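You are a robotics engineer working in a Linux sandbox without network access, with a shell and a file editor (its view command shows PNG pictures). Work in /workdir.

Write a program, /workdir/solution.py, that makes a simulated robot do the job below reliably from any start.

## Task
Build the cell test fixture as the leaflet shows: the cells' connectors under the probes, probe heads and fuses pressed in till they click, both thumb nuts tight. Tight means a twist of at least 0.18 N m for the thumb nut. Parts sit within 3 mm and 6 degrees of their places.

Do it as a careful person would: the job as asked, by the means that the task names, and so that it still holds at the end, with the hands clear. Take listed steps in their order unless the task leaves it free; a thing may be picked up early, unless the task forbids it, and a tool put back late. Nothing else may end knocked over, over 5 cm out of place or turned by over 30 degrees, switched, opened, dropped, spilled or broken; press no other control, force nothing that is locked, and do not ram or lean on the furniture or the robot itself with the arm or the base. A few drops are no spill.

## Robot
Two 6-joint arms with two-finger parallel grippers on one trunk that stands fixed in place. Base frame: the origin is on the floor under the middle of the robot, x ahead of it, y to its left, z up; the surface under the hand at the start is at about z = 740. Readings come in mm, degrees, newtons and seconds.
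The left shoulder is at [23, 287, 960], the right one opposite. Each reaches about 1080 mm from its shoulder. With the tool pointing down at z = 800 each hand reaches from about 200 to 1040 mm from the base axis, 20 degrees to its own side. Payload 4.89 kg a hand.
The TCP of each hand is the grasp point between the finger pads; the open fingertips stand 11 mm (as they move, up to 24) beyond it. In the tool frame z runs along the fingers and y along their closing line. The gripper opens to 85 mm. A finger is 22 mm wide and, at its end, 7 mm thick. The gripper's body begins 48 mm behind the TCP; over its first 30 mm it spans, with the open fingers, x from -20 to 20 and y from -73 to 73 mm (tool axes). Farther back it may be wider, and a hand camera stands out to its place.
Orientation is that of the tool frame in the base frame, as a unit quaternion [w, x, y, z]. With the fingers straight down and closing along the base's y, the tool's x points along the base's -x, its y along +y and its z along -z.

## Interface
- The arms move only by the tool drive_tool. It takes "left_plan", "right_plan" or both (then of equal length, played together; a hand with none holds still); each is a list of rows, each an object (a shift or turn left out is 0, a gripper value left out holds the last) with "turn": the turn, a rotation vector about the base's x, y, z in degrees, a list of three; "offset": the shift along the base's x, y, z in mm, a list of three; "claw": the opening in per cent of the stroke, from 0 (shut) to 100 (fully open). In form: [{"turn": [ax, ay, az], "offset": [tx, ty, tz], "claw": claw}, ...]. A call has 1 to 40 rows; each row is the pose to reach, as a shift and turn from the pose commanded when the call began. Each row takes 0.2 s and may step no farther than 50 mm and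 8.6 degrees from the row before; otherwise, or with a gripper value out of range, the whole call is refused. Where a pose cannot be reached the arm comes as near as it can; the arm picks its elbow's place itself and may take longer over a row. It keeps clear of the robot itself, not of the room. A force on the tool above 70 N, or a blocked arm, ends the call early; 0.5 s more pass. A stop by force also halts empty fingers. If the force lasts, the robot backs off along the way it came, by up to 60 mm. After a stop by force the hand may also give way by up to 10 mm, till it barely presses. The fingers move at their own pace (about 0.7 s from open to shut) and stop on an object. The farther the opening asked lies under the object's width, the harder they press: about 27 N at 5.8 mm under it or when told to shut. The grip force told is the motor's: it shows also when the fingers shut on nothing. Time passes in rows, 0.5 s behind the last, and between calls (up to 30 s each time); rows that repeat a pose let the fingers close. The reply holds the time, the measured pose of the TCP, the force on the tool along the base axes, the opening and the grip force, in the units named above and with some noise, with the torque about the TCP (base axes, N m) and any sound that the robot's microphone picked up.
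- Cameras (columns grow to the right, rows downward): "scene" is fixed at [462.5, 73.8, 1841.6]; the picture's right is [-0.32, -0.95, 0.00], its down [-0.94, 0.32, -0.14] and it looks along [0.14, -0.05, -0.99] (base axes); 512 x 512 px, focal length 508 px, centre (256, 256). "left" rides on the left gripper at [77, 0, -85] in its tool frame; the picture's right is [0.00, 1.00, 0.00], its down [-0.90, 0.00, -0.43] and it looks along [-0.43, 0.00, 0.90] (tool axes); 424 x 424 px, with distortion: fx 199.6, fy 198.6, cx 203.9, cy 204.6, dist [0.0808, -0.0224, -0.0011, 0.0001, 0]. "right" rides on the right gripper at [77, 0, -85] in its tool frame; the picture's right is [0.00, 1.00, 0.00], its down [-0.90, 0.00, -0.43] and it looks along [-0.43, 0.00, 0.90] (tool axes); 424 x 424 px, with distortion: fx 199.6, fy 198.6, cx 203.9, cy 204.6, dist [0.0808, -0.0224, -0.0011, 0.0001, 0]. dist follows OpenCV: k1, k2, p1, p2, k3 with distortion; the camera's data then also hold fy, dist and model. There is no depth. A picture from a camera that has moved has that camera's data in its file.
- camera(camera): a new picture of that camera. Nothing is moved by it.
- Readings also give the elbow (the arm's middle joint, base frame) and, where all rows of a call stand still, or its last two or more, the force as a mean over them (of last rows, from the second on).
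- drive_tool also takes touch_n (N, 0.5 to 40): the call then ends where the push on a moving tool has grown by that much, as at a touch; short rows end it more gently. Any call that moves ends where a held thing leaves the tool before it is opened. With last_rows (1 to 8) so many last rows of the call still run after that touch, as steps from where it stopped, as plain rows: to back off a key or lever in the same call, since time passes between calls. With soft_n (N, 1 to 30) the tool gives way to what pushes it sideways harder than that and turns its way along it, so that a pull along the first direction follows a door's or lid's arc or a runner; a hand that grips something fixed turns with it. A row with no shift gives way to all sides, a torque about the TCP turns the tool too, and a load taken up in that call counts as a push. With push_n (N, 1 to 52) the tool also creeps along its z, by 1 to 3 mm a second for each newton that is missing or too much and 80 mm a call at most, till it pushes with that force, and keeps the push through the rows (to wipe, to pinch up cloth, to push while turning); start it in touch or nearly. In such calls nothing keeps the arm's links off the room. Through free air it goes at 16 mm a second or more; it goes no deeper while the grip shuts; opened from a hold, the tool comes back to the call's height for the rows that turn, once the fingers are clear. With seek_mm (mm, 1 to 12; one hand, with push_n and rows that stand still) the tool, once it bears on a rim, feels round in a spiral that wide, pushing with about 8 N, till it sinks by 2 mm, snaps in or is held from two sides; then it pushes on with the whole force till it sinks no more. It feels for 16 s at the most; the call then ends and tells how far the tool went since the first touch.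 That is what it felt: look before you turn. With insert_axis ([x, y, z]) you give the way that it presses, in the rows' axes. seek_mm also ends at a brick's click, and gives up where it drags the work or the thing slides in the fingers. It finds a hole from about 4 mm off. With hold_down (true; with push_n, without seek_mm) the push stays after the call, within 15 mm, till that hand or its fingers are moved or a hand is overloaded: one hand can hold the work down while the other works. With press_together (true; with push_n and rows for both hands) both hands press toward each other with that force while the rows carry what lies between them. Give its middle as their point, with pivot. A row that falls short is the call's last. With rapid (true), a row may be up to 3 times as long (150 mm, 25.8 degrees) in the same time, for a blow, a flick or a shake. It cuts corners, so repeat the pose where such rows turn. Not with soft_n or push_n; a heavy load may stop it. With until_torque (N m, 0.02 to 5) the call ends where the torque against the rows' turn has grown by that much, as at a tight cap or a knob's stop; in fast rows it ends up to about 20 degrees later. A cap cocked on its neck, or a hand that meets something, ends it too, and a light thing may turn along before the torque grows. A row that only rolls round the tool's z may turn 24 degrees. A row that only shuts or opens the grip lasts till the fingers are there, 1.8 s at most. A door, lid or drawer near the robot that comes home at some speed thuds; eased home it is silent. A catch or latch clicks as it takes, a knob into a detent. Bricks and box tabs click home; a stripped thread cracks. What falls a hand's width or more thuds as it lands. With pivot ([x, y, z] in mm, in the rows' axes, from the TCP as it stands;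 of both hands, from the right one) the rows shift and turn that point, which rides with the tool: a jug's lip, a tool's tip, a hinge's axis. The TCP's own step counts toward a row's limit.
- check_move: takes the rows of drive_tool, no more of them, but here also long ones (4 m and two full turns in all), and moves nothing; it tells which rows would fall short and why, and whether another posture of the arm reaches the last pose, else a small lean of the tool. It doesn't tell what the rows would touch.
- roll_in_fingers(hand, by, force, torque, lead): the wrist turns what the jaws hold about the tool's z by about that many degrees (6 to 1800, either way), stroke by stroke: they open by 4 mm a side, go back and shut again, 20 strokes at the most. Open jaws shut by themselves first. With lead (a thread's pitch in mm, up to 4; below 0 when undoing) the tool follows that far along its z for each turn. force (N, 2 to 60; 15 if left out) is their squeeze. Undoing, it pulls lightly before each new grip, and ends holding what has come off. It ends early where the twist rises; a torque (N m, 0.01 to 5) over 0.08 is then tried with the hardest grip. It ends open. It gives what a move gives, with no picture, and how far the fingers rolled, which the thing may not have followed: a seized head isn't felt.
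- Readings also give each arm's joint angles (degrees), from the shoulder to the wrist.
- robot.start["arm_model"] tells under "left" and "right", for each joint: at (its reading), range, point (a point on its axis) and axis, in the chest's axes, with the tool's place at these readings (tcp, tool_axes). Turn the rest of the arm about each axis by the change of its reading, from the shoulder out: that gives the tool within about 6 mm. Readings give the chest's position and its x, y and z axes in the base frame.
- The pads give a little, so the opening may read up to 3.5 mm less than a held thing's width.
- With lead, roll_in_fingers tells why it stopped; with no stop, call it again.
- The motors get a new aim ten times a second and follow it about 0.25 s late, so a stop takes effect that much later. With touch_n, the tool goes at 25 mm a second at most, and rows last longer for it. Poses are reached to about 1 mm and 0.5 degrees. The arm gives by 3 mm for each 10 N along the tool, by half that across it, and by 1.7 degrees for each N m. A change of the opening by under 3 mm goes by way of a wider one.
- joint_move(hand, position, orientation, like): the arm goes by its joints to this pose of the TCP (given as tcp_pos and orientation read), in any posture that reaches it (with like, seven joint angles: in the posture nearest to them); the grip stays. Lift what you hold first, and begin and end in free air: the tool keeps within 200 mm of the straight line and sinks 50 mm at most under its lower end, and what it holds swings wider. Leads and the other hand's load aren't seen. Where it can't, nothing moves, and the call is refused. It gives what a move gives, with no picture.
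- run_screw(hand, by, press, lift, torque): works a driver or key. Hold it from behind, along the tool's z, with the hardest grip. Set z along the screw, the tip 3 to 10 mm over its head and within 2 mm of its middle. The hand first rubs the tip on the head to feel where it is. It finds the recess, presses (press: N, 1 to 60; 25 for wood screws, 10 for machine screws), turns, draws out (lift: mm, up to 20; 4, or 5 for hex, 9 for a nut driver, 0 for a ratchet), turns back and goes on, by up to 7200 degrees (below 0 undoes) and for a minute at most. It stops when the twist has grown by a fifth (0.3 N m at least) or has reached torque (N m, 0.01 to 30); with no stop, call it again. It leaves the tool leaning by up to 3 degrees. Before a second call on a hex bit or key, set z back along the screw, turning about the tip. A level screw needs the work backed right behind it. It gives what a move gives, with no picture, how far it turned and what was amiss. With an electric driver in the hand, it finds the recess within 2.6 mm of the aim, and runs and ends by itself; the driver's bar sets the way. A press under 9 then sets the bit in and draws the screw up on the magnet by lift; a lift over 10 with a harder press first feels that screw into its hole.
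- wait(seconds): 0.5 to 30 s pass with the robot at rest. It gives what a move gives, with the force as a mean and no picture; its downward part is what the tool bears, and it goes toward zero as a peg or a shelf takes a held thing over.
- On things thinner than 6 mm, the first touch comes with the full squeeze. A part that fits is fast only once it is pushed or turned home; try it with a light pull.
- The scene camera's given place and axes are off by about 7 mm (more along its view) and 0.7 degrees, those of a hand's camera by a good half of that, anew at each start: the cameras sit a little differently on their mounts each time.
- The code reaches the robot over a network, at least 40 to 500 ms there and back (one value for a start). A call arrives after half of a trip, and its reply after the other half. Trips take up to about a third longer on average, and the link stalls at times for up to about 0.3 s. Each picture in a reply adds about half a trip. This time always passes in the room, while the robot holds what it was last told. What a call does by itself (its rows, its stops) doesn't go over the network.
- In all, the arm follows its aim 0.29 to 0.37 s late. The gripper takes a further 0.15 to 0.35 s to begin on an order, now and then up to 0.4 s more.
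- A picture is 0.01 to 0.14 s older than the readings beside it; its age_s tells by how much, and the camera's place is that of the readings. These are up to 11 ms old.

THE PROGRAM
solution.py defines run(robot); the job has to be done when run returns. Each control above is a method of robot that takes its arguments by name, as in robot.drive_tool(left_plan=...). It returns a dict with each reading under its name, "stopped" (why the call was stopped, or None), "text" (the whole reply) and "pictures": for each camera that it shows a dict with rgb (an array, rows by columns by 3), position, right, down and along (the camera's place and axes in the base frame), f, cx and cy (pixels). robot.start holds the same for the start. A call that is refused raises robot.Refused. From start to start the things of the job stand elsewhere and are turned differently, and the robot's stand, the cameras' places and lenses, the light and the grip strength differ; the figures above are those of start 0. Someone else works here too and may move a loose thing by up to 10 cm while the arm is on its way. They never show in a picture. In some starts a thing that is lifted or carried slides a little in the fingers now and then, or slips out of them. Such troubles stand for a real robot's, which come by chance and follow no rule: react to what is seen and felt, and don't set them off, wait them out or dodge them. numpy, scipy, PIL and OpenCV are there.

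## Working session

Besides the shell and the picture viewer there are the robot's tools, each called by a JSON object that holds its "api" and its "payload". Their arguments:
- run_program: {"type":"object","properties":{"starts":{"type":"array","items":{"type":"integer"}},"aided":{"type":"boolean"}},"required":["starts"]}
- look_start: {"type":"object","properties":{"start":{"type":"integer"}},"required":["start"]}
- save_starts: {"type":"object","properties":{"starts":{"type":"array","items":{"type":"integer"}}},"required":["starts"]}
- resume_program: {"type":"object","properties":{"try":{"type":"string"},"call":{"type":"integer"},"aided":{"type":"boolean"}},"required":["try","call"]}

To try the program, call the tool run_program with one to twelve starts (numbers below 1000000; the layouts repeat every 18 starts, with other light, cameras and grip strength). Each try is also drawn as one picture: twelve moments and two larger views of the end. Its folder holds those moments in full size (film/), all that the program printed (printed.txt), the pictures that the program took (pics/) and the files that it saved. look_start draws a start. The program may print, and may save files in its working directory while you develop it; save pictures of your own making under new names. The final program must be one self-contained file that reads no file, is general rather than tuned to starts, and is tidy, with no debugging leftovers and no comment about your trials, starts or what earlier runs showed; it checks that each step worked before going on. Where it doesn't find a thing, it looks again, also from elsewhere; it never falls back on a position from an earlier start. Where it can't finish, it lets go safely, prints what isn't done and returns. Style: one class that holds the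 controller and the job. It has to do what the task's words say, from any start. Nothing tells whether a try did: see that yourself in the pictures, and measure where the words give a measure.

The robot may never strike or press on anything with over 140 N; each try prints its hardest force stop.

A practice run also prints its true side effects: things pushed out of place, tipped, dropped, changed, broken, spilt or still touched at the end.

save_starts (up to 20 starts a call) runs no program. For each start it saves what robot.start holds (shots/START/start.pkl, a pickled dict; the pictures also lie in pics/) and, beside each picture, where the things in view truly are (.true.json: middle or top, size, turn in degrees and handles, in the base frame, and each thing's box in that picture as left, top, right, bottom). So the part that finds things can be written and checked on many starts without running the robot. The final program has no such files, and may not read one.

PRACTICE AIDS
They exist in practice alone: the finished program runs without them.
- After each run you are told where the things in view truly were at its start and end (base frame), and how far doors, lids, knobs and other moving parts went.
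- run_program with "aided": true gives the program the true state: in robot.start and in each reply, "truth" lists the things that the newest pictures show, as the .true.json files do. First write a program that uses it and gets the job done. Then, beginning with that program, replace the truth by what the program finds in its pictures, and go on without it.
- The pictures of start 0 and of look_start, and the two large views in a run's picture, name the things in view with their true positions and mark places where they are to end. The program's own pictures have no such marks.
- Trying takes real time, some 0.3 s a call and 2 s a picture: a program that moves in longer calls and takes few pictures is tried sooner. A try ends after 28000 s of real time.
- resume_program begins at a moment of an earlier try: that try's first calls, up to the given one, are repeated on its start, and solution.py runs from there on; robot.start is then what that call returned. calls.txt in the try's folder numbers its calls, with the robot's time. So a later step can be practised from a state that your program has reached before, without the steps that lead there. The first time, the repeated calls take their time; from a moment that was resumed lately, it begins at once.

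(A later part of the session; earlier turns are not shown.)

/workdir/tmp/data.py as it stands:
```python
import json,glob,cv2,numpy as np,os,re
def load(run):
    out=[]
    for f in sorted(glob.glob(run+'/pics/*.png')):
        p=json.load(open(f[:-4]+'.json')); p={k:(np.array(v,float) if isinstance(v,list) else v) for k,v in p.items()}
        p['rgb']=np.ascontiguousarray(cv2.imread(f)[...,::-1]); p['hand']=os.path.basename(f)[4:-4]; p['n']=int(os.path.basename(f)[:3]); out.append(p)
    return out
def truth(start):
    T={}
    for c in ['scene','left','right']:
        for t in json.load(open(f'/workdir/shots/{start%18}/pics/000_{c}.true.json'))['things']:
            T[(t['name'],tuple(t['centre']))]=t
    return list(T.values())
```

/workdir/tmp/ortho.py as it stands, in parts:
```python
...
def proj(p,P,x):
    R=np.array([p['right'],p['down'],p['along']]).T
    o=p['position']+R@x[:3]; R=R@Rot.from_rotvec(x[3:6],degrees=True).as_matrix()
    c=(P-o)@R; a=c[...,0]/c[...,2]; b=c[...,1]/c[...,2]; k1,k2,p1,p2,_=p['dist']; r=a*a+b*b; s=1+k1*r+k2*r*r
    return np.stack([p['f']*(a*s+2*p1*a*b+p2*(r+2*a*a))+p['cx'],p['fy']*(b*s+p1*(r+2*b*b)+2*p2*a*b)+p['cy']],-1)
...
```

View /workdir/tmp/a.png

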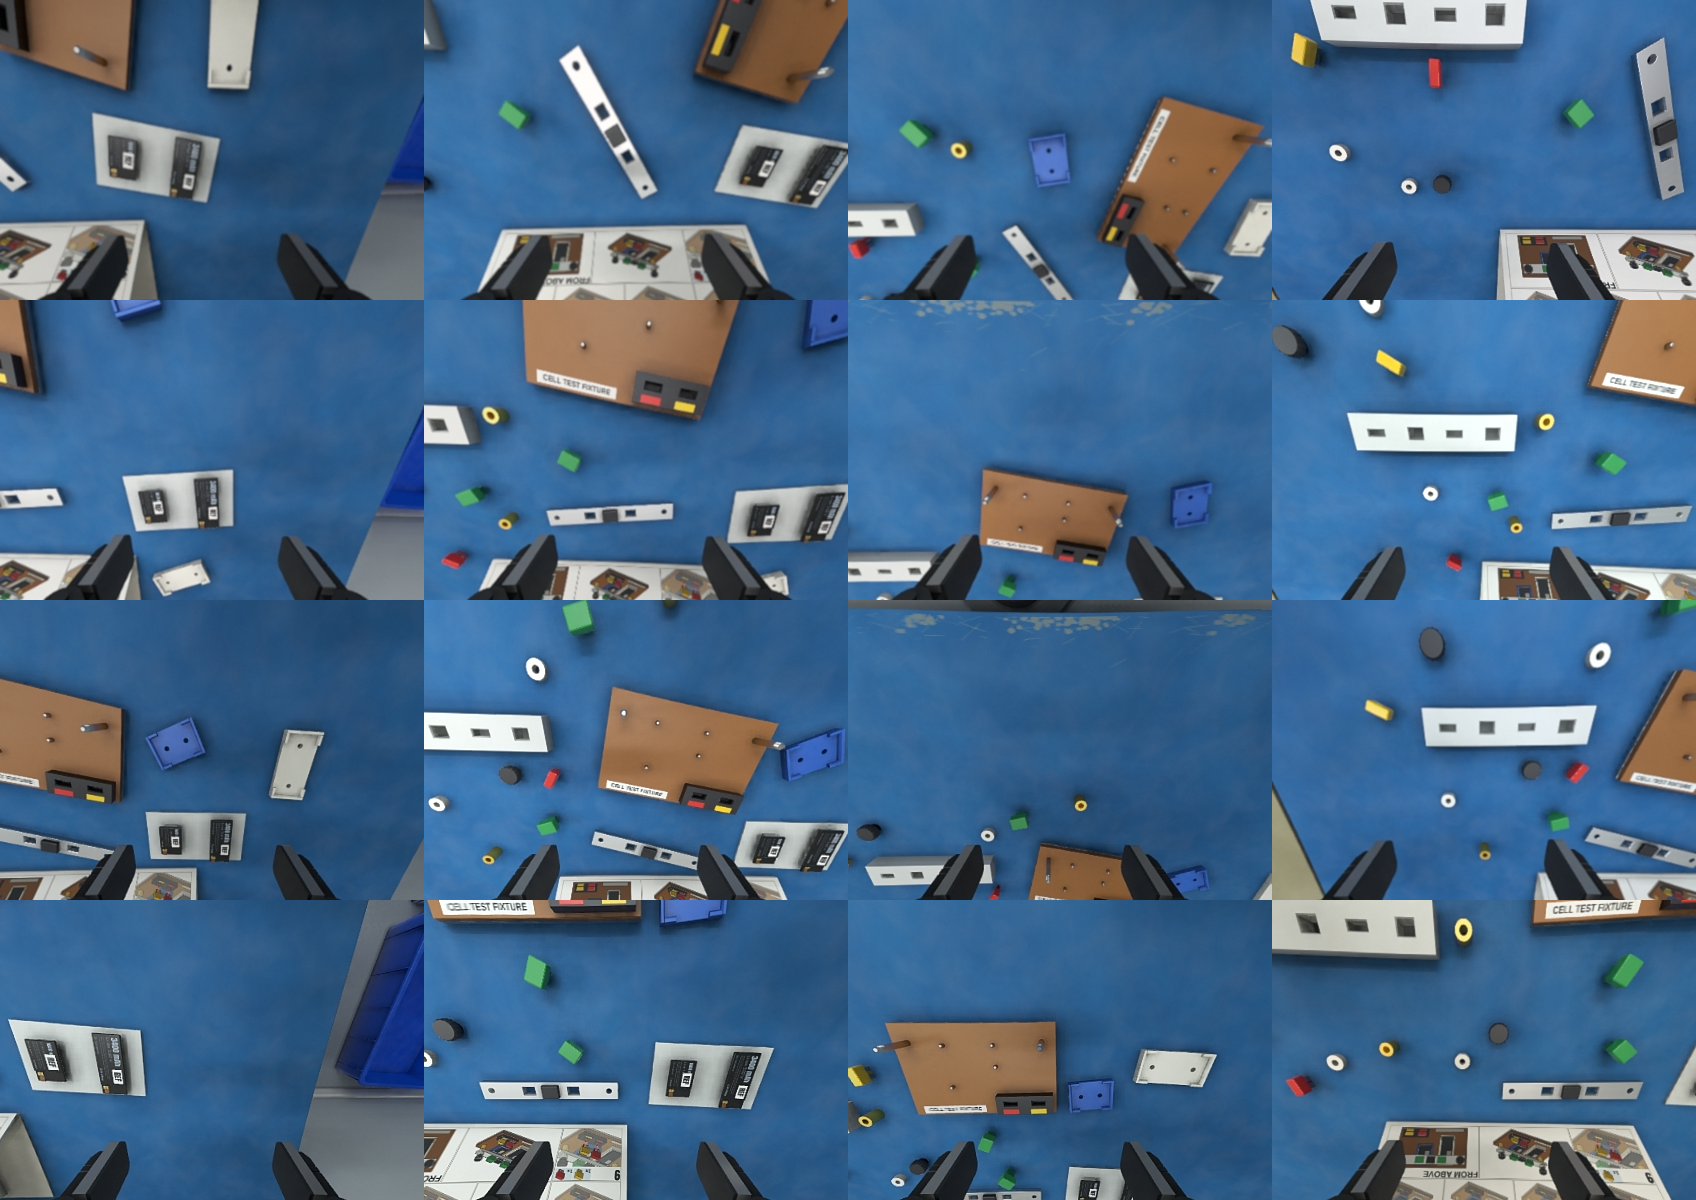

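```bash
cd /workdir; cat > src/a_geometry.py <<'E'
"""Builds the cell test fixture with two arms, guided by their cameras and force readings."""
from collections import namedtuple
from itertools import product
from types import SimpleNamespace

import cv2
import numpy as np
from scipy.ndimage import map_coordinates
from scipy.optimize import least_squares
from scipy.spatial.transform import Rotation

# ---------------------------------------------------------------- poses (4 x 4, mm and degrees)


def shift(x=0.0, y=0.0, z=0.0):
    pose = np.eye(4)
    pose[:3, 3] = x, y, z
    return pose


def turn(x=0.0, y=0.0, z=0.0):
    pose = np.eye(4)
    pose[:3, :3] = cv2.Rodrigues(np.radians([x, y, z], dtype=float))[0]
    return pose


def motion(values):
    return shift(*values[:3]) @ turn(*values[3:6])


def inverse(pose):
    return np.linalg.inv(pose)


def carry(pose, points):
    return np.asarray(points) @ pose[:3, :3].T + pose[:3, 3]


def turn_between(start, end):
    return Rotation.from_matrix(end[:3, :3] @ start[:3, :3].T).as_rotvec(degrees=True)


def yaw_of(pose):
    return np.degrees(np.arctan2(pose[1, 0], pose[0, 0]))


def length(vector):
    return np.linalg.norm(vector, axis=-1)


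def wrapped(angle):
    return (angle + 180.0) % 360.0 - 180.0


# ---------------------------------------------------------------- shapes

Block = namedtuple("Block", "round x y wide deep foot top tone")


def box(x, y, wide, deep, foot, top, tone):
    return Block(False, x, y, wide, deep, foot, top, tone)


def disc(x, y, across, foot, top, tone):
    return Block(True, x, y, across, across, foot, top, tone)


def rim(block, z, step):
    """Points round a block at height z, and the way that the edge runs at each."""
    a, b = block.wide / 2, block.deep / 2
    if block.round:
        angle = np.linspace(0, 2 * np.pi, max(12, int(2 * np.pi * a / step)), endpoint=False)
        flat = a * np.c_[np.cos(angle), np.sin(angle)]
        ways = np.c_[-np.sin(angle), np.cos(angle), 0 * angle]
        return np.c_[flat + [block.x, block.y], 0 * angle + z], ways
    corners = np.array([[-a, -b, 0], [a, -b, 0], [a, b, 0], [-a, b, 0]]) + [block.x, block.y, z]
    return joined(line(p, q, step) for p, q in zip(corners, np.roll(corners, -1, 0)))


def line(start, end, step):
    span = length(end - start)
    count = max(1, int((span - 1.5) / step))
    share = (0.75 + (np.arange(count) + 0.5) / count * (span - 1.5)) / span
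    return start + share[:, None] * (end - start), np.tile((end - start) / span, (count, 1))


def joined(pairs):
    return tuple(np.concatenate(column) for column in zip(*pairs))


def edges(blocks, eye, step, sides):
    """The edges of a shape for a camera at eye: all tops and, with sides, flanks and feet."""
    found = []
    for block in blocks:
        found.append(rim(block, block.top, step))
        if not sides or block.top - block.foot < 5:
            continue
        found.append(rim(block, block.foot, step))
        if block.round:
            away = eye[:2] - [block.x, block.y]
            spread = np.arccos(min(1.0, block.wide / 2 / max(length(away), 1e-6)))
            angle = np.arctan2(away[1], away[0]) + np.array([spread, -spread])
            uprights = block.wide / 2 * np.c_[np.cos(angle), np.sin(angle)]
        else:
            uprights = np.array(list(product((-0.5, 0.5), repeat=2))) * [block.wide, block.deep]
        for x, y in uprights + [block.x, block.y]:
            found.append(line(np.array([x, y, block.foot]), np.array([x, y, block.top]), step))
    return joined(found)


def hidden(points, eye, blocks, margin):
    """Which points lie behind one of the blocks, these grown by margin, as seen from eye."""
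    ray = eye - points
    ray[np.abs(ray) < 1e-9] = 1e-9
    result = np.zeros(len(points), bool)
    for block in blocks:
        if block.top == block.foot:
            continue
        half = np.array([block.wide, block.deep, block.top - block.foot]) / 2 + margin
        start = points - [block.x, block.y, (block.top + block.foot) / 2]
        one, two = (-half - start) / ray, (half - start) / ray
        enter, leave = np.minimum(one, two), np.maximum(one, two)
        if block.round:
            square = (ray[:, :2] ** 2).sum(1)
            middle = -(ray[:, :2] * start[:, :2]).sum(1) / square
            inside = middle ** 2 - ((start[:, :2] ** 2).sum(1) - half[0] ** 2) / square
            span = np.sign(inside) * np.sqrt(np.abs(inside))
            enter[:, :2], leave[:, :2] = (middle - span)[:, None], (middle + span)[:, None]
        result |= np.maximum(enter.max(1), 0) < np.minimum(leave.min(1), 1)
    return result


# ---------------------------------------------------------------- cameras


def camera_pose(view, mount=None):
    return view.given @ motion(view.mount if mount is None else mount)


def project(view, points, mount=None):
    local = carry(inverse(camera_pose(view, mount)), points)
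    depth = np.maximum(local[..., 2], 1.0)
    a, b = np.clip(local[..., 0] / depth, -1.5, 1.5), np.clip(local[..., 1] / depth, -1.5, 1.5)
    k1, k2, p1, p2 = view.dist[:4]
    square = a * a + b * b
    scale = 1 + k1 * square + k2 * square * square
    return view.centre + view.focal * np.stack(
        [a * scale + 2 * p1 * a * b + p2 * (square + 2 * a * a),
         b * scale + 2 * p2 * a * b + p1 * (square + 2 * b * b)], -1)


def make_view(picture, mount):
    given = np.eye(4)
    axes = np.array([picture["right"], picture["down"], picture["along"]], float).T
    given[:3, :3], given[:3, 3] = Rotation.from_matrix(axes).as_matrix(), picture["position"]
    return SimpleNamespace(
        rgb=np.asarray(picture["rgb"], np.float32), given=given, mount=mount, blockers=[],
        focal=np.array([picture["f"], picture.get("fy", picture["f"])]),
        centre=np.array([picture["cx"], picture["cy"]]), dist=picture.get("dist", np.zeros(5)))


def trace(view, blocks, pose, reach, sides=False, blockers=()):
    """Looks for a shape's edges within reach pixels of where they are expected."""
    eye = camera_pose(view)[:3, 3]
    own_eye = carry(inverse(pose), eye)
    points, ways = edges(blocks, own_eye, max(1.0, 2 * length(own_eye) / view.focal[0]), sides)
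    placed = carry(pose, points)
    pixels = project(view, placed)
    seen = ~hidden(points, own_eye, blocks, -0.05)
    seen &= ((pixels > reach + 3) & (pixels < view.rgb.shape[0] - reach - 4)).all(1)
    for other, where in [*view.blockers, *blockers]:
        back = inverse(where)
        seen &= ~hidden(carry(back, placed), carry(back, eye), other, 0.5)
    along = project(view, carry(pose, points + 0.1 * ways)) - pixels
    seen &= length(along) > 0.3 * 0.1 * view.focal[0] / length(placed - eye)
    points, pixels, along = points[seen], pixels[seen], along[seen]
    normals = along[:, ::-1] * [1, -1] / length(along)[:, None]
    steps = np.arange(-reach - 1, reach + 1.01, 0.25)
    spots = pixels[:, None] + steps[:, None] * normals[:, None]
    colours = np.stack([map_coordinates(view.rgb[..., channel], spots.T[::-1], order=1).T
                        for channel in range(3)], -1)
    slope = length(colours[:, 6:] - colours[:, :-6]) / 1.5
    before, middle, after = slope[:, :-2], slope[:, 1:-1], slope[:, 2:]
    offsets = steps[4:-4]
    merit = np.where((middle >= before) & (middle > after) & (middle > 6),
                     np.sqrt(middle) * np.exp(-(offsets / reach) ** 2), 0)
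    best = np.arange(len(points)), merit.argmax(1)
    bend = np.minimum(before[best] - 2 * middle[best] + after[best], -1e-6)
    offset = offsets[best[1]] + 0.125 * (before[best] - after[best]) / bend
    met = merit[best] > 0
    return SimpleNamespace(
        view=view, sought=len(points), points=points[met], normals=normals[met],
        pixels=(pixels + offset[:, None] * normals)[met],
        weights=np.sqrt(np.minimum(middle[best] / 40, 1))[met])


def misses(traced, pose, mount=None):
    """How many pixels each traced edge point lies from the shape at this pose."""
    expected = project(traced.view, carry(pose, traced.points), mount)
    return ((expected - traced.pixels) * traced.normals).sum(1)
E
cat > tmp/meas.py <<'E'
import sys,pickle; sys.path[:0]=['tmp','src']
from a_geometry import *
from data import *
def finger_blocks(w):
    return [box(0,s*(w/2+9),24,20,-25,26,'') for s in(1,-1)]+[box(0,s*(w/2+16),42,44,-80,-10,'') for s in(1,-1)]+[box(0,0,70,80,-140,-45,'')]
def mk(p,mount):
    v=make_view(p,mount)
    tool=v.given@inverse(np.array([[0,-.9031,-.4295,77],[1,0,0,0],[0,-.4295,.9031,-85],[0,0,0,1.]]))
    v.blockers=[(finger_blocks(85),tool)]; return v
def draw(view,tr,pose,z=4,pad=8):
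    uv=project(view,carry(pose,tr.points)); lo=np.maximum(uv.min(0)-pad,0).astype(int); hi=(uv.max(0)+pad).astype(int)
    im=cv2.resize(view.rgb[lo[1]:hi[1],lo[0]:hi[0]].astype(np.uint8),None,fx=z,fy=z,interpolation=cv2.INTER_CUBIC)
    for a,b in zip(uv,tr.pixels):
        cv2.circle(im,tuple(((b-lo+.5)*z-.5).round().astype(int).tolist()),1,(255,0,0),-1)
        cv2.circle(im,tuple(((a-lo+.5)*z-.5).round().astype(int).tolist()),1,(0,255,0),-1)
    return im
def sheet(ims,n,out):
    h=max(i.shape[0] for i in ims); w=max(i.shape[1] for i in ims)
    ims=[np.pad(i,((0,h-i.shape[0]),(0,w-i.shape[1]),(0,0))) for i in ims]
    while len(ims)%n: ims.append(np.zeros_like(ims[0]))
    cv2.imwrite(out,np.vstack([np.hstack(ims[i:i+n]) for i in range(0,len(ims),n)])[...,::-1])
def measure(groups,make,par,free,fitmount=False,sides=False,reaches=(4,3,2,2,1.5,1.5),mp=None,sym=False):
    """groups: list of dict(views,pose=[x,y,yaw],z,mount). returns par"""
    par=dict(par)
    def P(g,q): return shift(q[0],q[1],g['z'])@turn(z=q[2])
    for it,reach in enumerate(reaches):
        fr=free if it>0 else []
        B=make(**par); TR=[]
        for g in groups:
            for v in g['views']:
                t=trace(v,B,P(g,g['pose']),reach,sides)
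                eye=carry(inverse(P(g,g['pose'])),camera_pose(v)[:3,3]); st=max(1.0,2*length(eye)/v.focal[0])
                allp=edges(B,eye,st,sides)[0]
                from scipy.spatial import cKDTree
                idx=cKDTree(allp).query(t.points)[1]; D=[]
                for k in fr:
                    for e in (1e-4,-1e-4):
                        q=edges(make(**{**par,k:par[k]+e}),eye,st,sides)[0]
                        if len(q)==len(allp): break
                    D.append((q-allp)[idx]/e)
                TR.append((g,t,t.points.copy(),np.array(D).reshape(len(fr),len(idx),3)))
        n=len(fr); ng=len(groups); m=9 if fitmount else 3
        def res(x):
            r=[]
            for g,t,p0,D in TR:
                i=[id(a) for a in groups].index(id(g)); q=x[n+m*i:n+m*i+m]
                t.points=p0+np.tensordot(x[:n],D,1)
                r.append(misses(t,P(g,g['pose']+q[:3]),g['mount']+q[3:] if fitmount else None)*t.weights)
            return np.concatenate(r+[x*.02])
        r=least_squares(res,np.zeros(n+m*ng),loss='cauchy',f_scale=reach/6,max_nfev=12)
        res(r.x)
        for k,d in zip(fr,r.x): par[k]+=d
        for i,g in enumerate(groups):
            q=r.x[n+m*i:n+m*i+m]; g['pose']=g['pose']+q[:3]
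            if fitmount: g['mount']+=q[3:]
    print({k:round(float(v),2) for k,v in par.items()},'med',np.median(abs(r.fun)).round(3))
    for g in groups: print('  pose',g['pose'].round(2),'mount',g['mount'].round(2))
    return par,[(t,P(g,g['pose'])) for g,t,_,_ in TR]
E
cat > tmp/m_base.py <<'E'
from meas import *
def base(h,W,D,lx,ly,lw,ld,fx,fy,fw,fd,fh,s1,s2,sy,sw,sd,py,pw,pd,px,qy,pt,ptd):
    return [box(0,0,W,D,0,h,''),box(lx,ly,lw,ld,h,h,''),box(fx,fy,fw,fd,h,fh,''),
      box(s1,sy,sw,sd,fh,fh,''),box(s2,sy,sw,sd,fh,fh,''),box(s1,py,pw,pd,fh,fh,''),box(s2,py,pw,pd,fh,fh,''),
      disc(px,qy,ptd,h,pt,''),disc(-px,qy,ptd,h,pt,'')]
par=dict(h=16,W=220,D=135,lx=-51,ly=-59.5,lw=96,ld=12,fx=62,fy=-49,fw=88,fd=32,fh=30,s1=41,s2=83,sy=-43,sw=21,sd=9,py=-57,pw=24,pd=8,px=91,qy=41,pt=72,ptd=5)
L=pickle.load(open('runs/004_start4/log.pkl','rb')); m=np.array([-.86,-4.8,-2.3,.02,.17,-.1])
G=[dict(views=[mk(p,m) for p in L[:9]],pose=np.array([702.5,140,-90]),z=740,mount=m)]
free=[k for k in par if k not in('h','W','D')]
par,T=measure(G,base,par,free,True)
for s in (18,19,20,21,23,24,25,26):
    L=[p for p in load(f'runs/008_start{s}') if p['hand']=='left'][5:9]; t=[t for t in truth(s) if t['name']=='fixture base'][0]
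    m=np.zeros(6); g=dict(views=[mk(p,m) for p in L],pose=np.array(t['centre'][:2]+[t['yaw']]),z=740,mount=m)
    print(t['centre'],t['yaw'],end=' ')
    import io,contextlib
    with contextlib.redirect_stdout(io.StringIO()): measure([g],base,par,[],True,reaches=(8,6,4,3,2))
    print(g['pose'].round(2),m.round(2)); G.append(g)
par,T=measure(G,base,par,free+['W','D'],True,reaches=(2,2,1.5,1.5))
sheet([draw(T[i][0].view,*T[i],z=3) for i in (3,4)],2,'tmp/a.png')
pickle.dump([g['mount'] for g in G],open('tmp/mounts.pkl','wb'))
E
PYTHONPATH=tmp python3 tmp/m_base.py
```

```text
Traceback (most recent call last):
  File "/workdir/tmp/m_base.py", line 1, in <module>
    from meas import *
  File "/workdir/tmp/meas.py", line 2, in <module>
    from a_geometry import *
  File "/workdir/src/a_geometry.py", line 6, in <module>
    import cv2
ModuleNotFoundError: No module named 'cv2'
```

View /workdir/tmp/a.png

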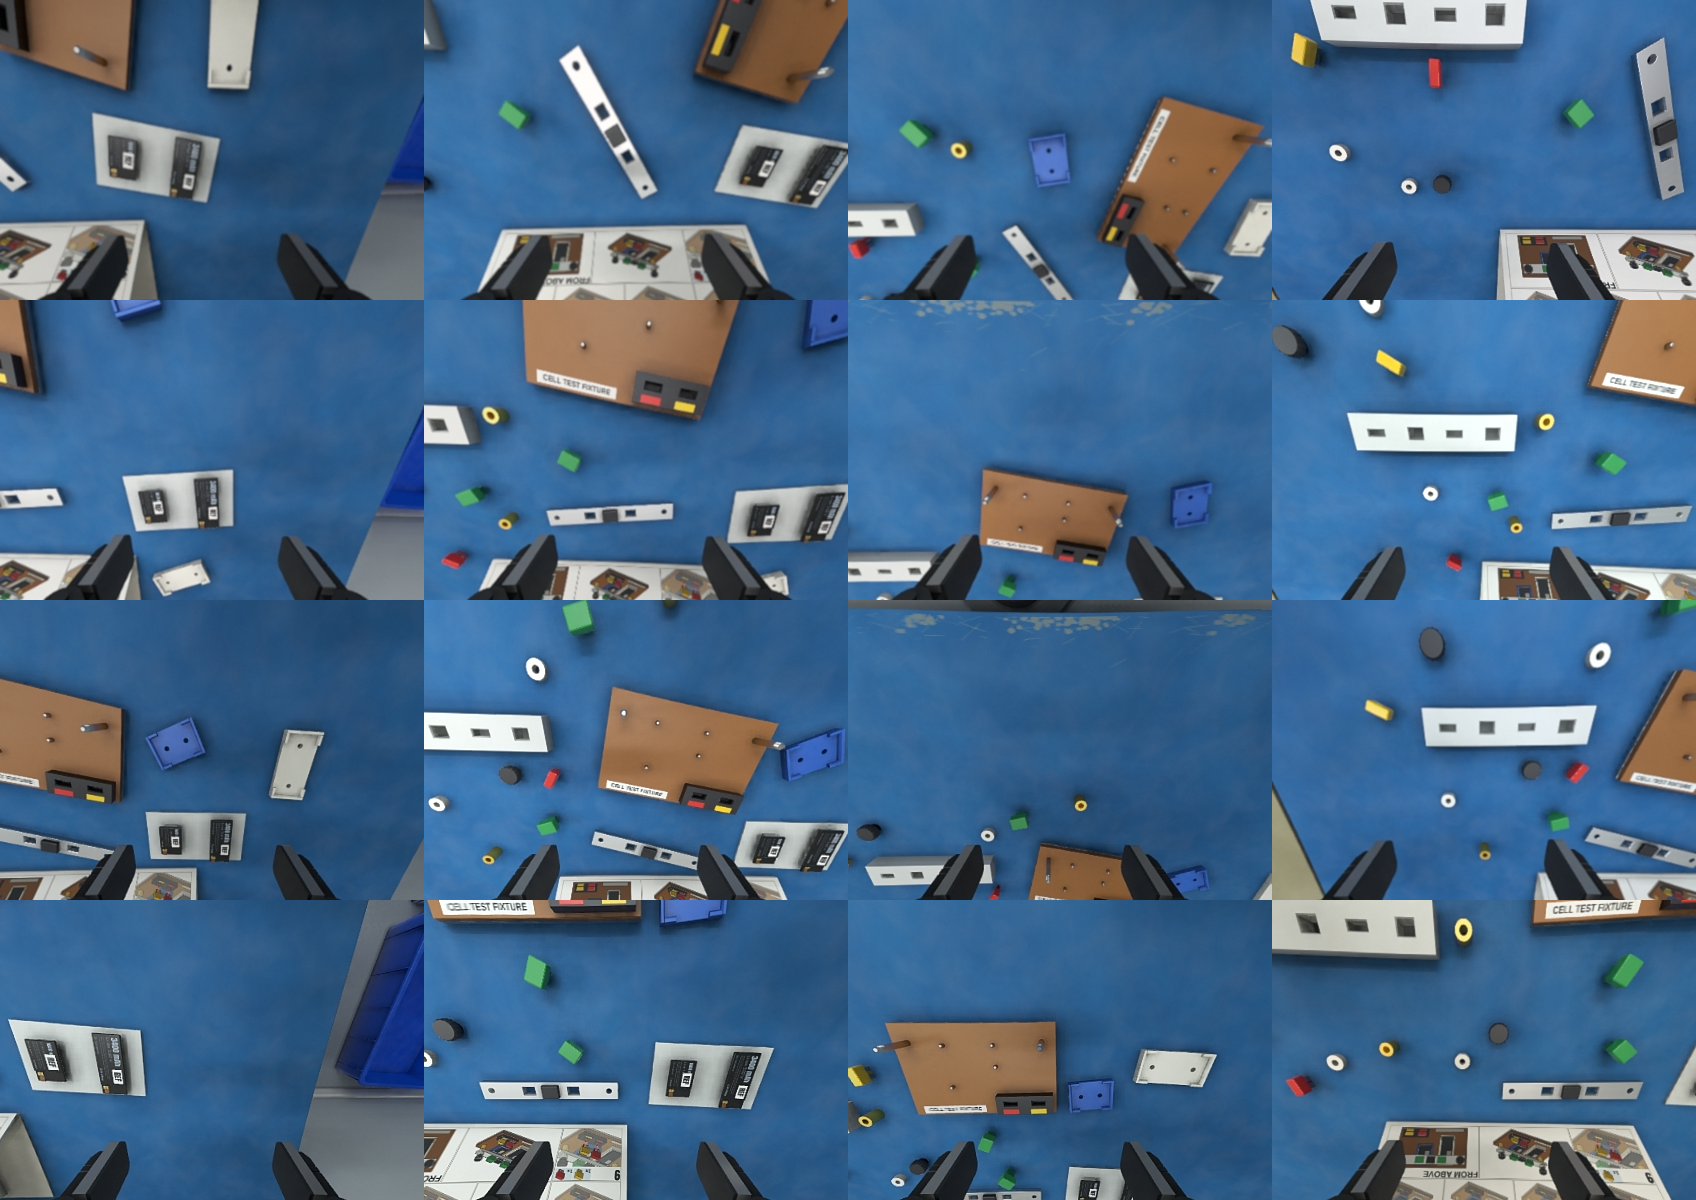

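```bash
cd /workdir; time python3 tmp/m_base.py
```

```text
{'h': 16.0, 'W': 220.0, 'D': 135.0, 'lx': -50.14, 'ly': -58.56, 'lw': 95.61, 'ld': 12.31, 'fx': 60.9, 'fy': -47.57, 'fw': 85.83, 'fd': 29.69, 'fh': 31.15, 's1': 40.08, 's2': 82.09, 'sy': -44.59, 'sw': 20.82, 'sd': 8.87, 'py': -58.2, 'pw': 24.17, 'pd': 8.29, 'px': 90.11, 'qy': 42.55, 'pt': 70.64, 'ptd': 4.06} med 0.139
  pose [702.09 140.89 -90.01] mount [-1.04 -5.63 -1.64 -0.04  0.21 -0.09]
[605.0, 306.0, 776.0] -16.0 [605.07 304.04 -12.75] [-3.59  2.89  6.67 -0.4   1.64 -1.97]
[651.0, 126.0, 776.0] 80.0 [652.35 125.22  71.45] [ 8.78  4.36  3.34  0.4  -3.39  7.07]
[715.0, 227.0, 776.0] 86.0 [714.49 228.62  84.3 ] [ 4.17  3.5  -3.66 -0.02 -0.72  1.71]
[653.0, 140.0, 776.0] -90.0 [652.51 141.19 -81.01] [-6.31  0.82  3.19 -0.25  3.5  -8.2 ]
[782.0, 204.0, 776.0] 78.0 [782.21 204.68  74.75] [ 4.43 -2.29 -3.46  0.6  -1.31  3.2 ]
[573.0, 33.0, 776.0] 92.0 [572.79  33.92  91.38] [ 1.06 -0.25  1.64  0.21  0.42  0.1 ]
[564.0, 70.0, 776.0] -178.0 [ 564.69   69.83 -178.39] [ 2.34  4.37  2.01 -0.06 -0.44  0.8 ]
[689.0, -43.0, 776.0] -175.0 [ 689.15  -43.48 -180.77] [ 7.76 -1.56  0.17 -0.34 -2.83  5.55]
{'h': 16.0, 'W': 219.55, 'D': 134.7, 'lx': -50.01, 'ly': -58.54, 'lw': 95.48, 'ld': 12.45, 'fx': 60.88, 'fy': -47.48, 'fw': 85.82, 'fd': 29.84, 'fh': 31.18, 's1': 40.01, 's2': 81.97, 'sy': -44.54, 'sw': 20.73, 'sd': 8.73, 'py': -58.11, 'pw': 24.27, 'pd': 8.4, 'px': 89.86, 'qy': 42.33, 'pt': 70.62, 'ptd': 4.09} med 0.144
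  pose [702.11 140.9  -90.02] mount [-1.   -5.45 -1.25  0.01  0.2  -0.1 ]
  pose [605.07 304.08 -12.67] mount [-3.75  2.93  7.09 -0.38  1.69 -2.05]
  pose [652.32 125.23  71.37] mount [ 8.81  4.38  3.77  0.42 -3.42  7.16]
  pose [714.44 228.6   85.44] mount [ 2.61  3.46 -3.25 -0.   -0.21  0.69]
  pose [652.55 141.21 -81.55] mount [-5.62  0.82  3.56 -0.22  3.27 -7.72]
  pose [782.2  204.68  73.9 ] mount [ 5.49 -2.14 -3.02  0.62 -1.64  3.96]
  pose [572.77  33.91  91.22] mount [ 1.15 -0.19  2.06  0.23  0.38  0.24]
  pose [ 564.69   69.8  -178.33] mount [ 2.23  4.35  2.42 -0.05 -0.4   0.74]
  pose [ 689.14  -43.51 -180.09] mount [ 6.83 -1.62  0.51 -0.32 -2.53  4.93]
real	0m40.125s
user	0m49.259s
sys	0m0.873s
```

```bash
cd /workdir; cat > tmp/m_base2.py <<'E'
from meas import *
import io,contextlib
def base(px,qy,pt,ptd,dt,dd,x1,y1,y2,x2,y3,y4,h=16,fh=31):
    return [box(0,0,219.6,134.7,0,h,''),box(-50,-58.5,95.6,12.3,h,h,''),box(61,-47.5,86,30,h,fh,''),
      box(40,-44.5,20.8,8.8,fh,fh,''),box(82,-44.5,20.8,8.8,fh,fh,''),box(40,-58.1,24.2,8.3,fh,fh,''),box(82,-58.1,24.2,8.3,fh,fh,''),
      disc(px,qy,ptd,h,pt,''),disc(-px,qy,ptd,h,pt,'')]+[disc(x,y,dd,h,dt,'') for x,y in((x1,y1),(x1,y2),(x2,y3),(x2,y4))]
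par=dict(px=90,qy=42.5,pt=71,ptd=4,dt=22,dd=3,x1=-45.5,y1=41,y2=-20.5,x2=23.5,y3=41,y4=10.5)
L=pickle.load(open('runs/004_start4/log.pkl','rb')); m=np.array([-1,-5.45,-1.25,0.01,.2,-.1])
G=[dict(views=[mk(p,m) for p in L[:9]],pose=np.array([702.1,140.9,-90]),z=740,mount=m)]
M={}
for s in (18,19,20,21,23,24,25,26):
    L=[p for p in load(f'runs/008_start{s}') if p['hand']=='left'][1:9]; t=[t for t in truth(s) if t['name']=='fixture base'][0]
    m=np.zeros(6); g=dict(views=[mk(p,m) for p in L],pose=np.array(t['centre'][:2]+[t['yaw']]),z=740,mount=m)
    with contextlib.redirect_stdout(io.StringIO()): measure([g],base,par,[],True,reaches=(8,6,4,3,2))
    G.append(g); M[s]=m
par,T=measure(G,base,par,list(par),True,reaches=(2,2,1.5,1.5))
M[4]=G[0]['mount']
pickle.dump(M,open('tmp/mounts.pkl','wb'))
sheet([draw(T[i][0].view,*T[i],z=3) for i in (3,4)],2,'tmp/a.png')
E
time python3 tmp/m_base2.py
```

```text
{'px': 89.99, 'qy': 42.41, 'pt': 70.42, 'ptd': 4.11, 'dt': 22.72, 'dd': 3.08, 'x1': -45.06, 'y1': 39.48, 'y2': -20.52, 'x2': 22.62, 'y3': 39.49, 'y4': 9.49} med 0.163
  pose [702.08 140.89 -90.02] mount [-1.01 -5.56 -1.25 -0.01  0.2  -0.09]
  pose [605.03 304.05 -15.53] mount [-0.11  2.92  6.97 -0.39  0.42  0.51]
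  pose [652.3  125.24  79.94] mount [-1.42  3.51  3.4   0.31  0.14 -0.64]
  pose [714.41 228.54  86.48] mount [ 1.42  3.26 -3.36 -0.05  0.2  -0.27]
  pose [652.46 141.26 -90.04] mount [ 5.61  0.65  3.47 -0.22 -0.44 -0.07]
  pose [782.17 204.65  78.4 ] mount [-0.93 -2.64 -3.07  0.55  0.3  -0.09]
  pose [572.78  33.87  91.81] mount [ 0.47 -0.19  2.04  0.24  0.62 -0.29]
  pose [ 564.69   69.8  -177.54] mount [ 0.97  4.09  2.36 -0.12  0.01  0.04]
  pose [ 689.04  -43.42 -175.17] mount [ 0.23 -2.17  0.28 -0.38 -0.41  0.47]
real	0m57.914s
user	1m6.596s
sys	0m0.930s
```

View /workdir/tmp/a.png

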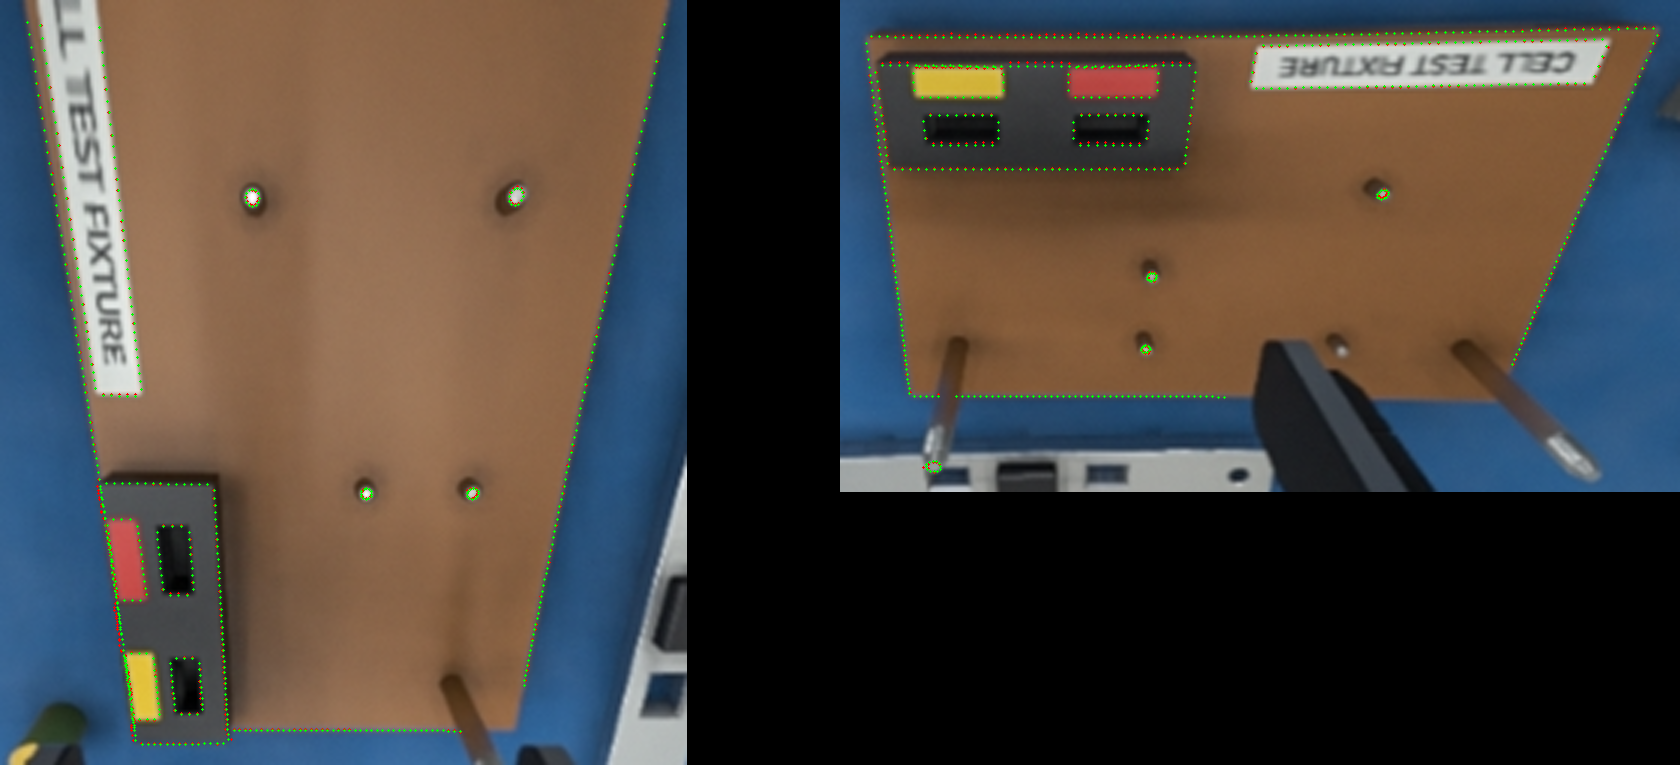

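```bash
cd /workdir; cat > tmp/m_parts.py <<'E'
from meas import *
M=pickle.load(open('tmp/mounts.pkl','rb'))
L=pickle.load(open('runs/004_start4/log.pkl','rb')); m=M[4]
def G(idx,pose,z=740,m=m): return [dict(views=[mk(L[i],m) for i in idx],pose=np.array(pose,float),z=z,mount=m)]
ims=[]
def nest(W,D,h,fl,t,ll,hy,hd,hx):
    return [box(0,0,W,D,0,fl,'')]+[box(0,s*(D-t)/2,W,t,fl,h,'') for s in(1,-1)]+[box(a*(W-t)/2,s*(D-ll)/2,t,ll,fl,h,'') for a in(1,-1) for s in(1,-1)]+[disc(hx,s*hy,hd,fl,fl,'') for s in(1,-1)]
par=dict(W=48,D=99,h=14,fl=8,t=4,ll=18,hy=30,hd=6.5,hx=0)
par,T=measure(G([9,10,11,7,8],(624,315,72)),nest,par,list(par),reaches=(3,2,2,1.5,1.5)); ims+=[draw(T[1][0].view,*T[1])]
par.update(W=49,D=69,hy=15)
par,T=measure(G([1],(643,457,113)),nest,par,[],reaches=(3,2,2,1.5,1.5)); 
S=[p for p in load('runs/008_start23') if p['hand']=='left'][1:9]
g=[dict(views=[mk(p,M[23]) for p in S],pose=np.array([782,391.5,22]),z=740,mount=M[23])]
par,T=measure(g,nest,par,list(par),reaches=(3,2,2,1.5,1.5)); T.sort(key=lambda t:-len(t[0].points)); ims+=[draw(T[0][0].view,*T[0])]
def cell(W,D,h,lx,ly,lw,ld,gx,gy,gw):
    return [box(0,0,W,D,0,h,''),box(lx,ly,lw,ld,h,h,''),box(gx,gy,gw,gw,h,h,'')]
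par=dict(W=88,D=37,h=5,lx=15,ly=9,lw=21,ld=14,gx=34,gy=-13,gw=6)
par,T=measure(G([15,16,17],(762,481,1),754),cell,par,list(par),reaches=(3,3,2,2,1.5,1.5)); ims+=[draw(T[0][0].view,*T[0])]
par.update(W=58,D=38,lx=0,gx=19)
par,T=measure(G([18,19,20],(764,395,1),754),cell,par,list(par),reaches=(3,3,2,2,1.5,1.5)); ims+=[draw(T[0][0].view,*T[0])]
def bar(W,D,h,kw,kd,kh,h1,h2,hd,w1,w2,ww,wd,wy):
    return [box(0,0,W,D,0,h,''),box(0,0,kw,kd,h,kh,''),disc(h1,0,hd,h,h,''),disc(h2,0,hd,h,h,''),box(w1,wy,ww,wd,h,h,''),box(w2,wy,ww,wd,h,h,'')]
par=dict(W=208,D=28,h=10,kw=22,kd=22,kh=18,h1=-90,h2=90,hd=9,w1=-33,w2=33,ww=18,wd=14,wy=0)
par,T=measure(G([21,22,23,24,3,5,6,1,2],(821,75,-89)),bar,par,list(par),reaches=(3,3,2,2,1.5,1.5)); ims+=[draw(T[4][0].view,*T[4],z=3)]
sheet(ims,5,'tmp/a.png')
E
python3 tmp/m_parts.py
```

```text
{'W': 48.65, 'D': 99.79, 'h': 11.81, 'fl': 6.85, 't': 3.41, 'll': 17.14, 'hy': 29.97, 'hd': 6.55, 'hx': 0.03} med 0.149
  pose [624.26 315.14  72.08] mount [-1.01 -5.56 -1.25 -0.01  0.2  -0.09]
{'W': 49.0, 'D': 69.0, 'h': 11.81, 'fl': 6.85, 't': 3.41, 'll': 17.14, 'hy': 15.0, 'hd': 6.55, 'hx': 0.03} med 0.0
  pose [643. 457. 113.] mount [-1.01 -5.56 -1.25 -0.01  0.2  -0.09]
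{'W': 49.25, 'D': 69.36, 'h': 12.34, 'fl': 7.27, 't': 3.11, 'll': 16.87, 'hy': 14.98, 'hd': 6.44, 'hx': -0.02} med 0.141
  pose [782.15 391.05  22.59] mount [-0.93 -2.64 -3.07  0.55  0.3  -0.09]
{'W': 89.63, 'D': 35.26, 'h': 2.78, 'lx': 15.07, 'ly': 7.82, 'lw': 21.4, 'ld': 13.57, 'gx': 32.94, 'gy': -12.81, 'gw': 4.37} med 0.181
  pose [762.61 480.83   1.1 ] mount [-1.01 -5.56 -1.25 -0.01  0.2  -0.09]
{'W': 56.56, 'D': 36.16, 'h': 2.68, 'lx': 0.36, 'ly': 7.99, 'lw': 21.45, 'ld': 13.53, 'gx': 18.18, 'gy': -12.69, 'gw': 4.55} med 0.186
  pose [764.05 394.78   1.27] mount [-1.01 -5.56 -1.25 -0.01  0.2  -0.09]
{'W': 208.23, 'D': 28.42, 'h': 7.88, 'kw': 25.05, 'kd': 20.88, 'kh': 15.2, 'h1': -90.04, 'h2': 89.98, 'hd': 8.66, 'w1': -34.08, 'w2': 34.05, 'ww': 18.5, 'wd': 12.6, 'wy': -0.66} med 0.14
  pose [821.78  75.32 -88.68] mount [-1.01 -5.56 -1.25 -0.01  0.2  -0.09]
```

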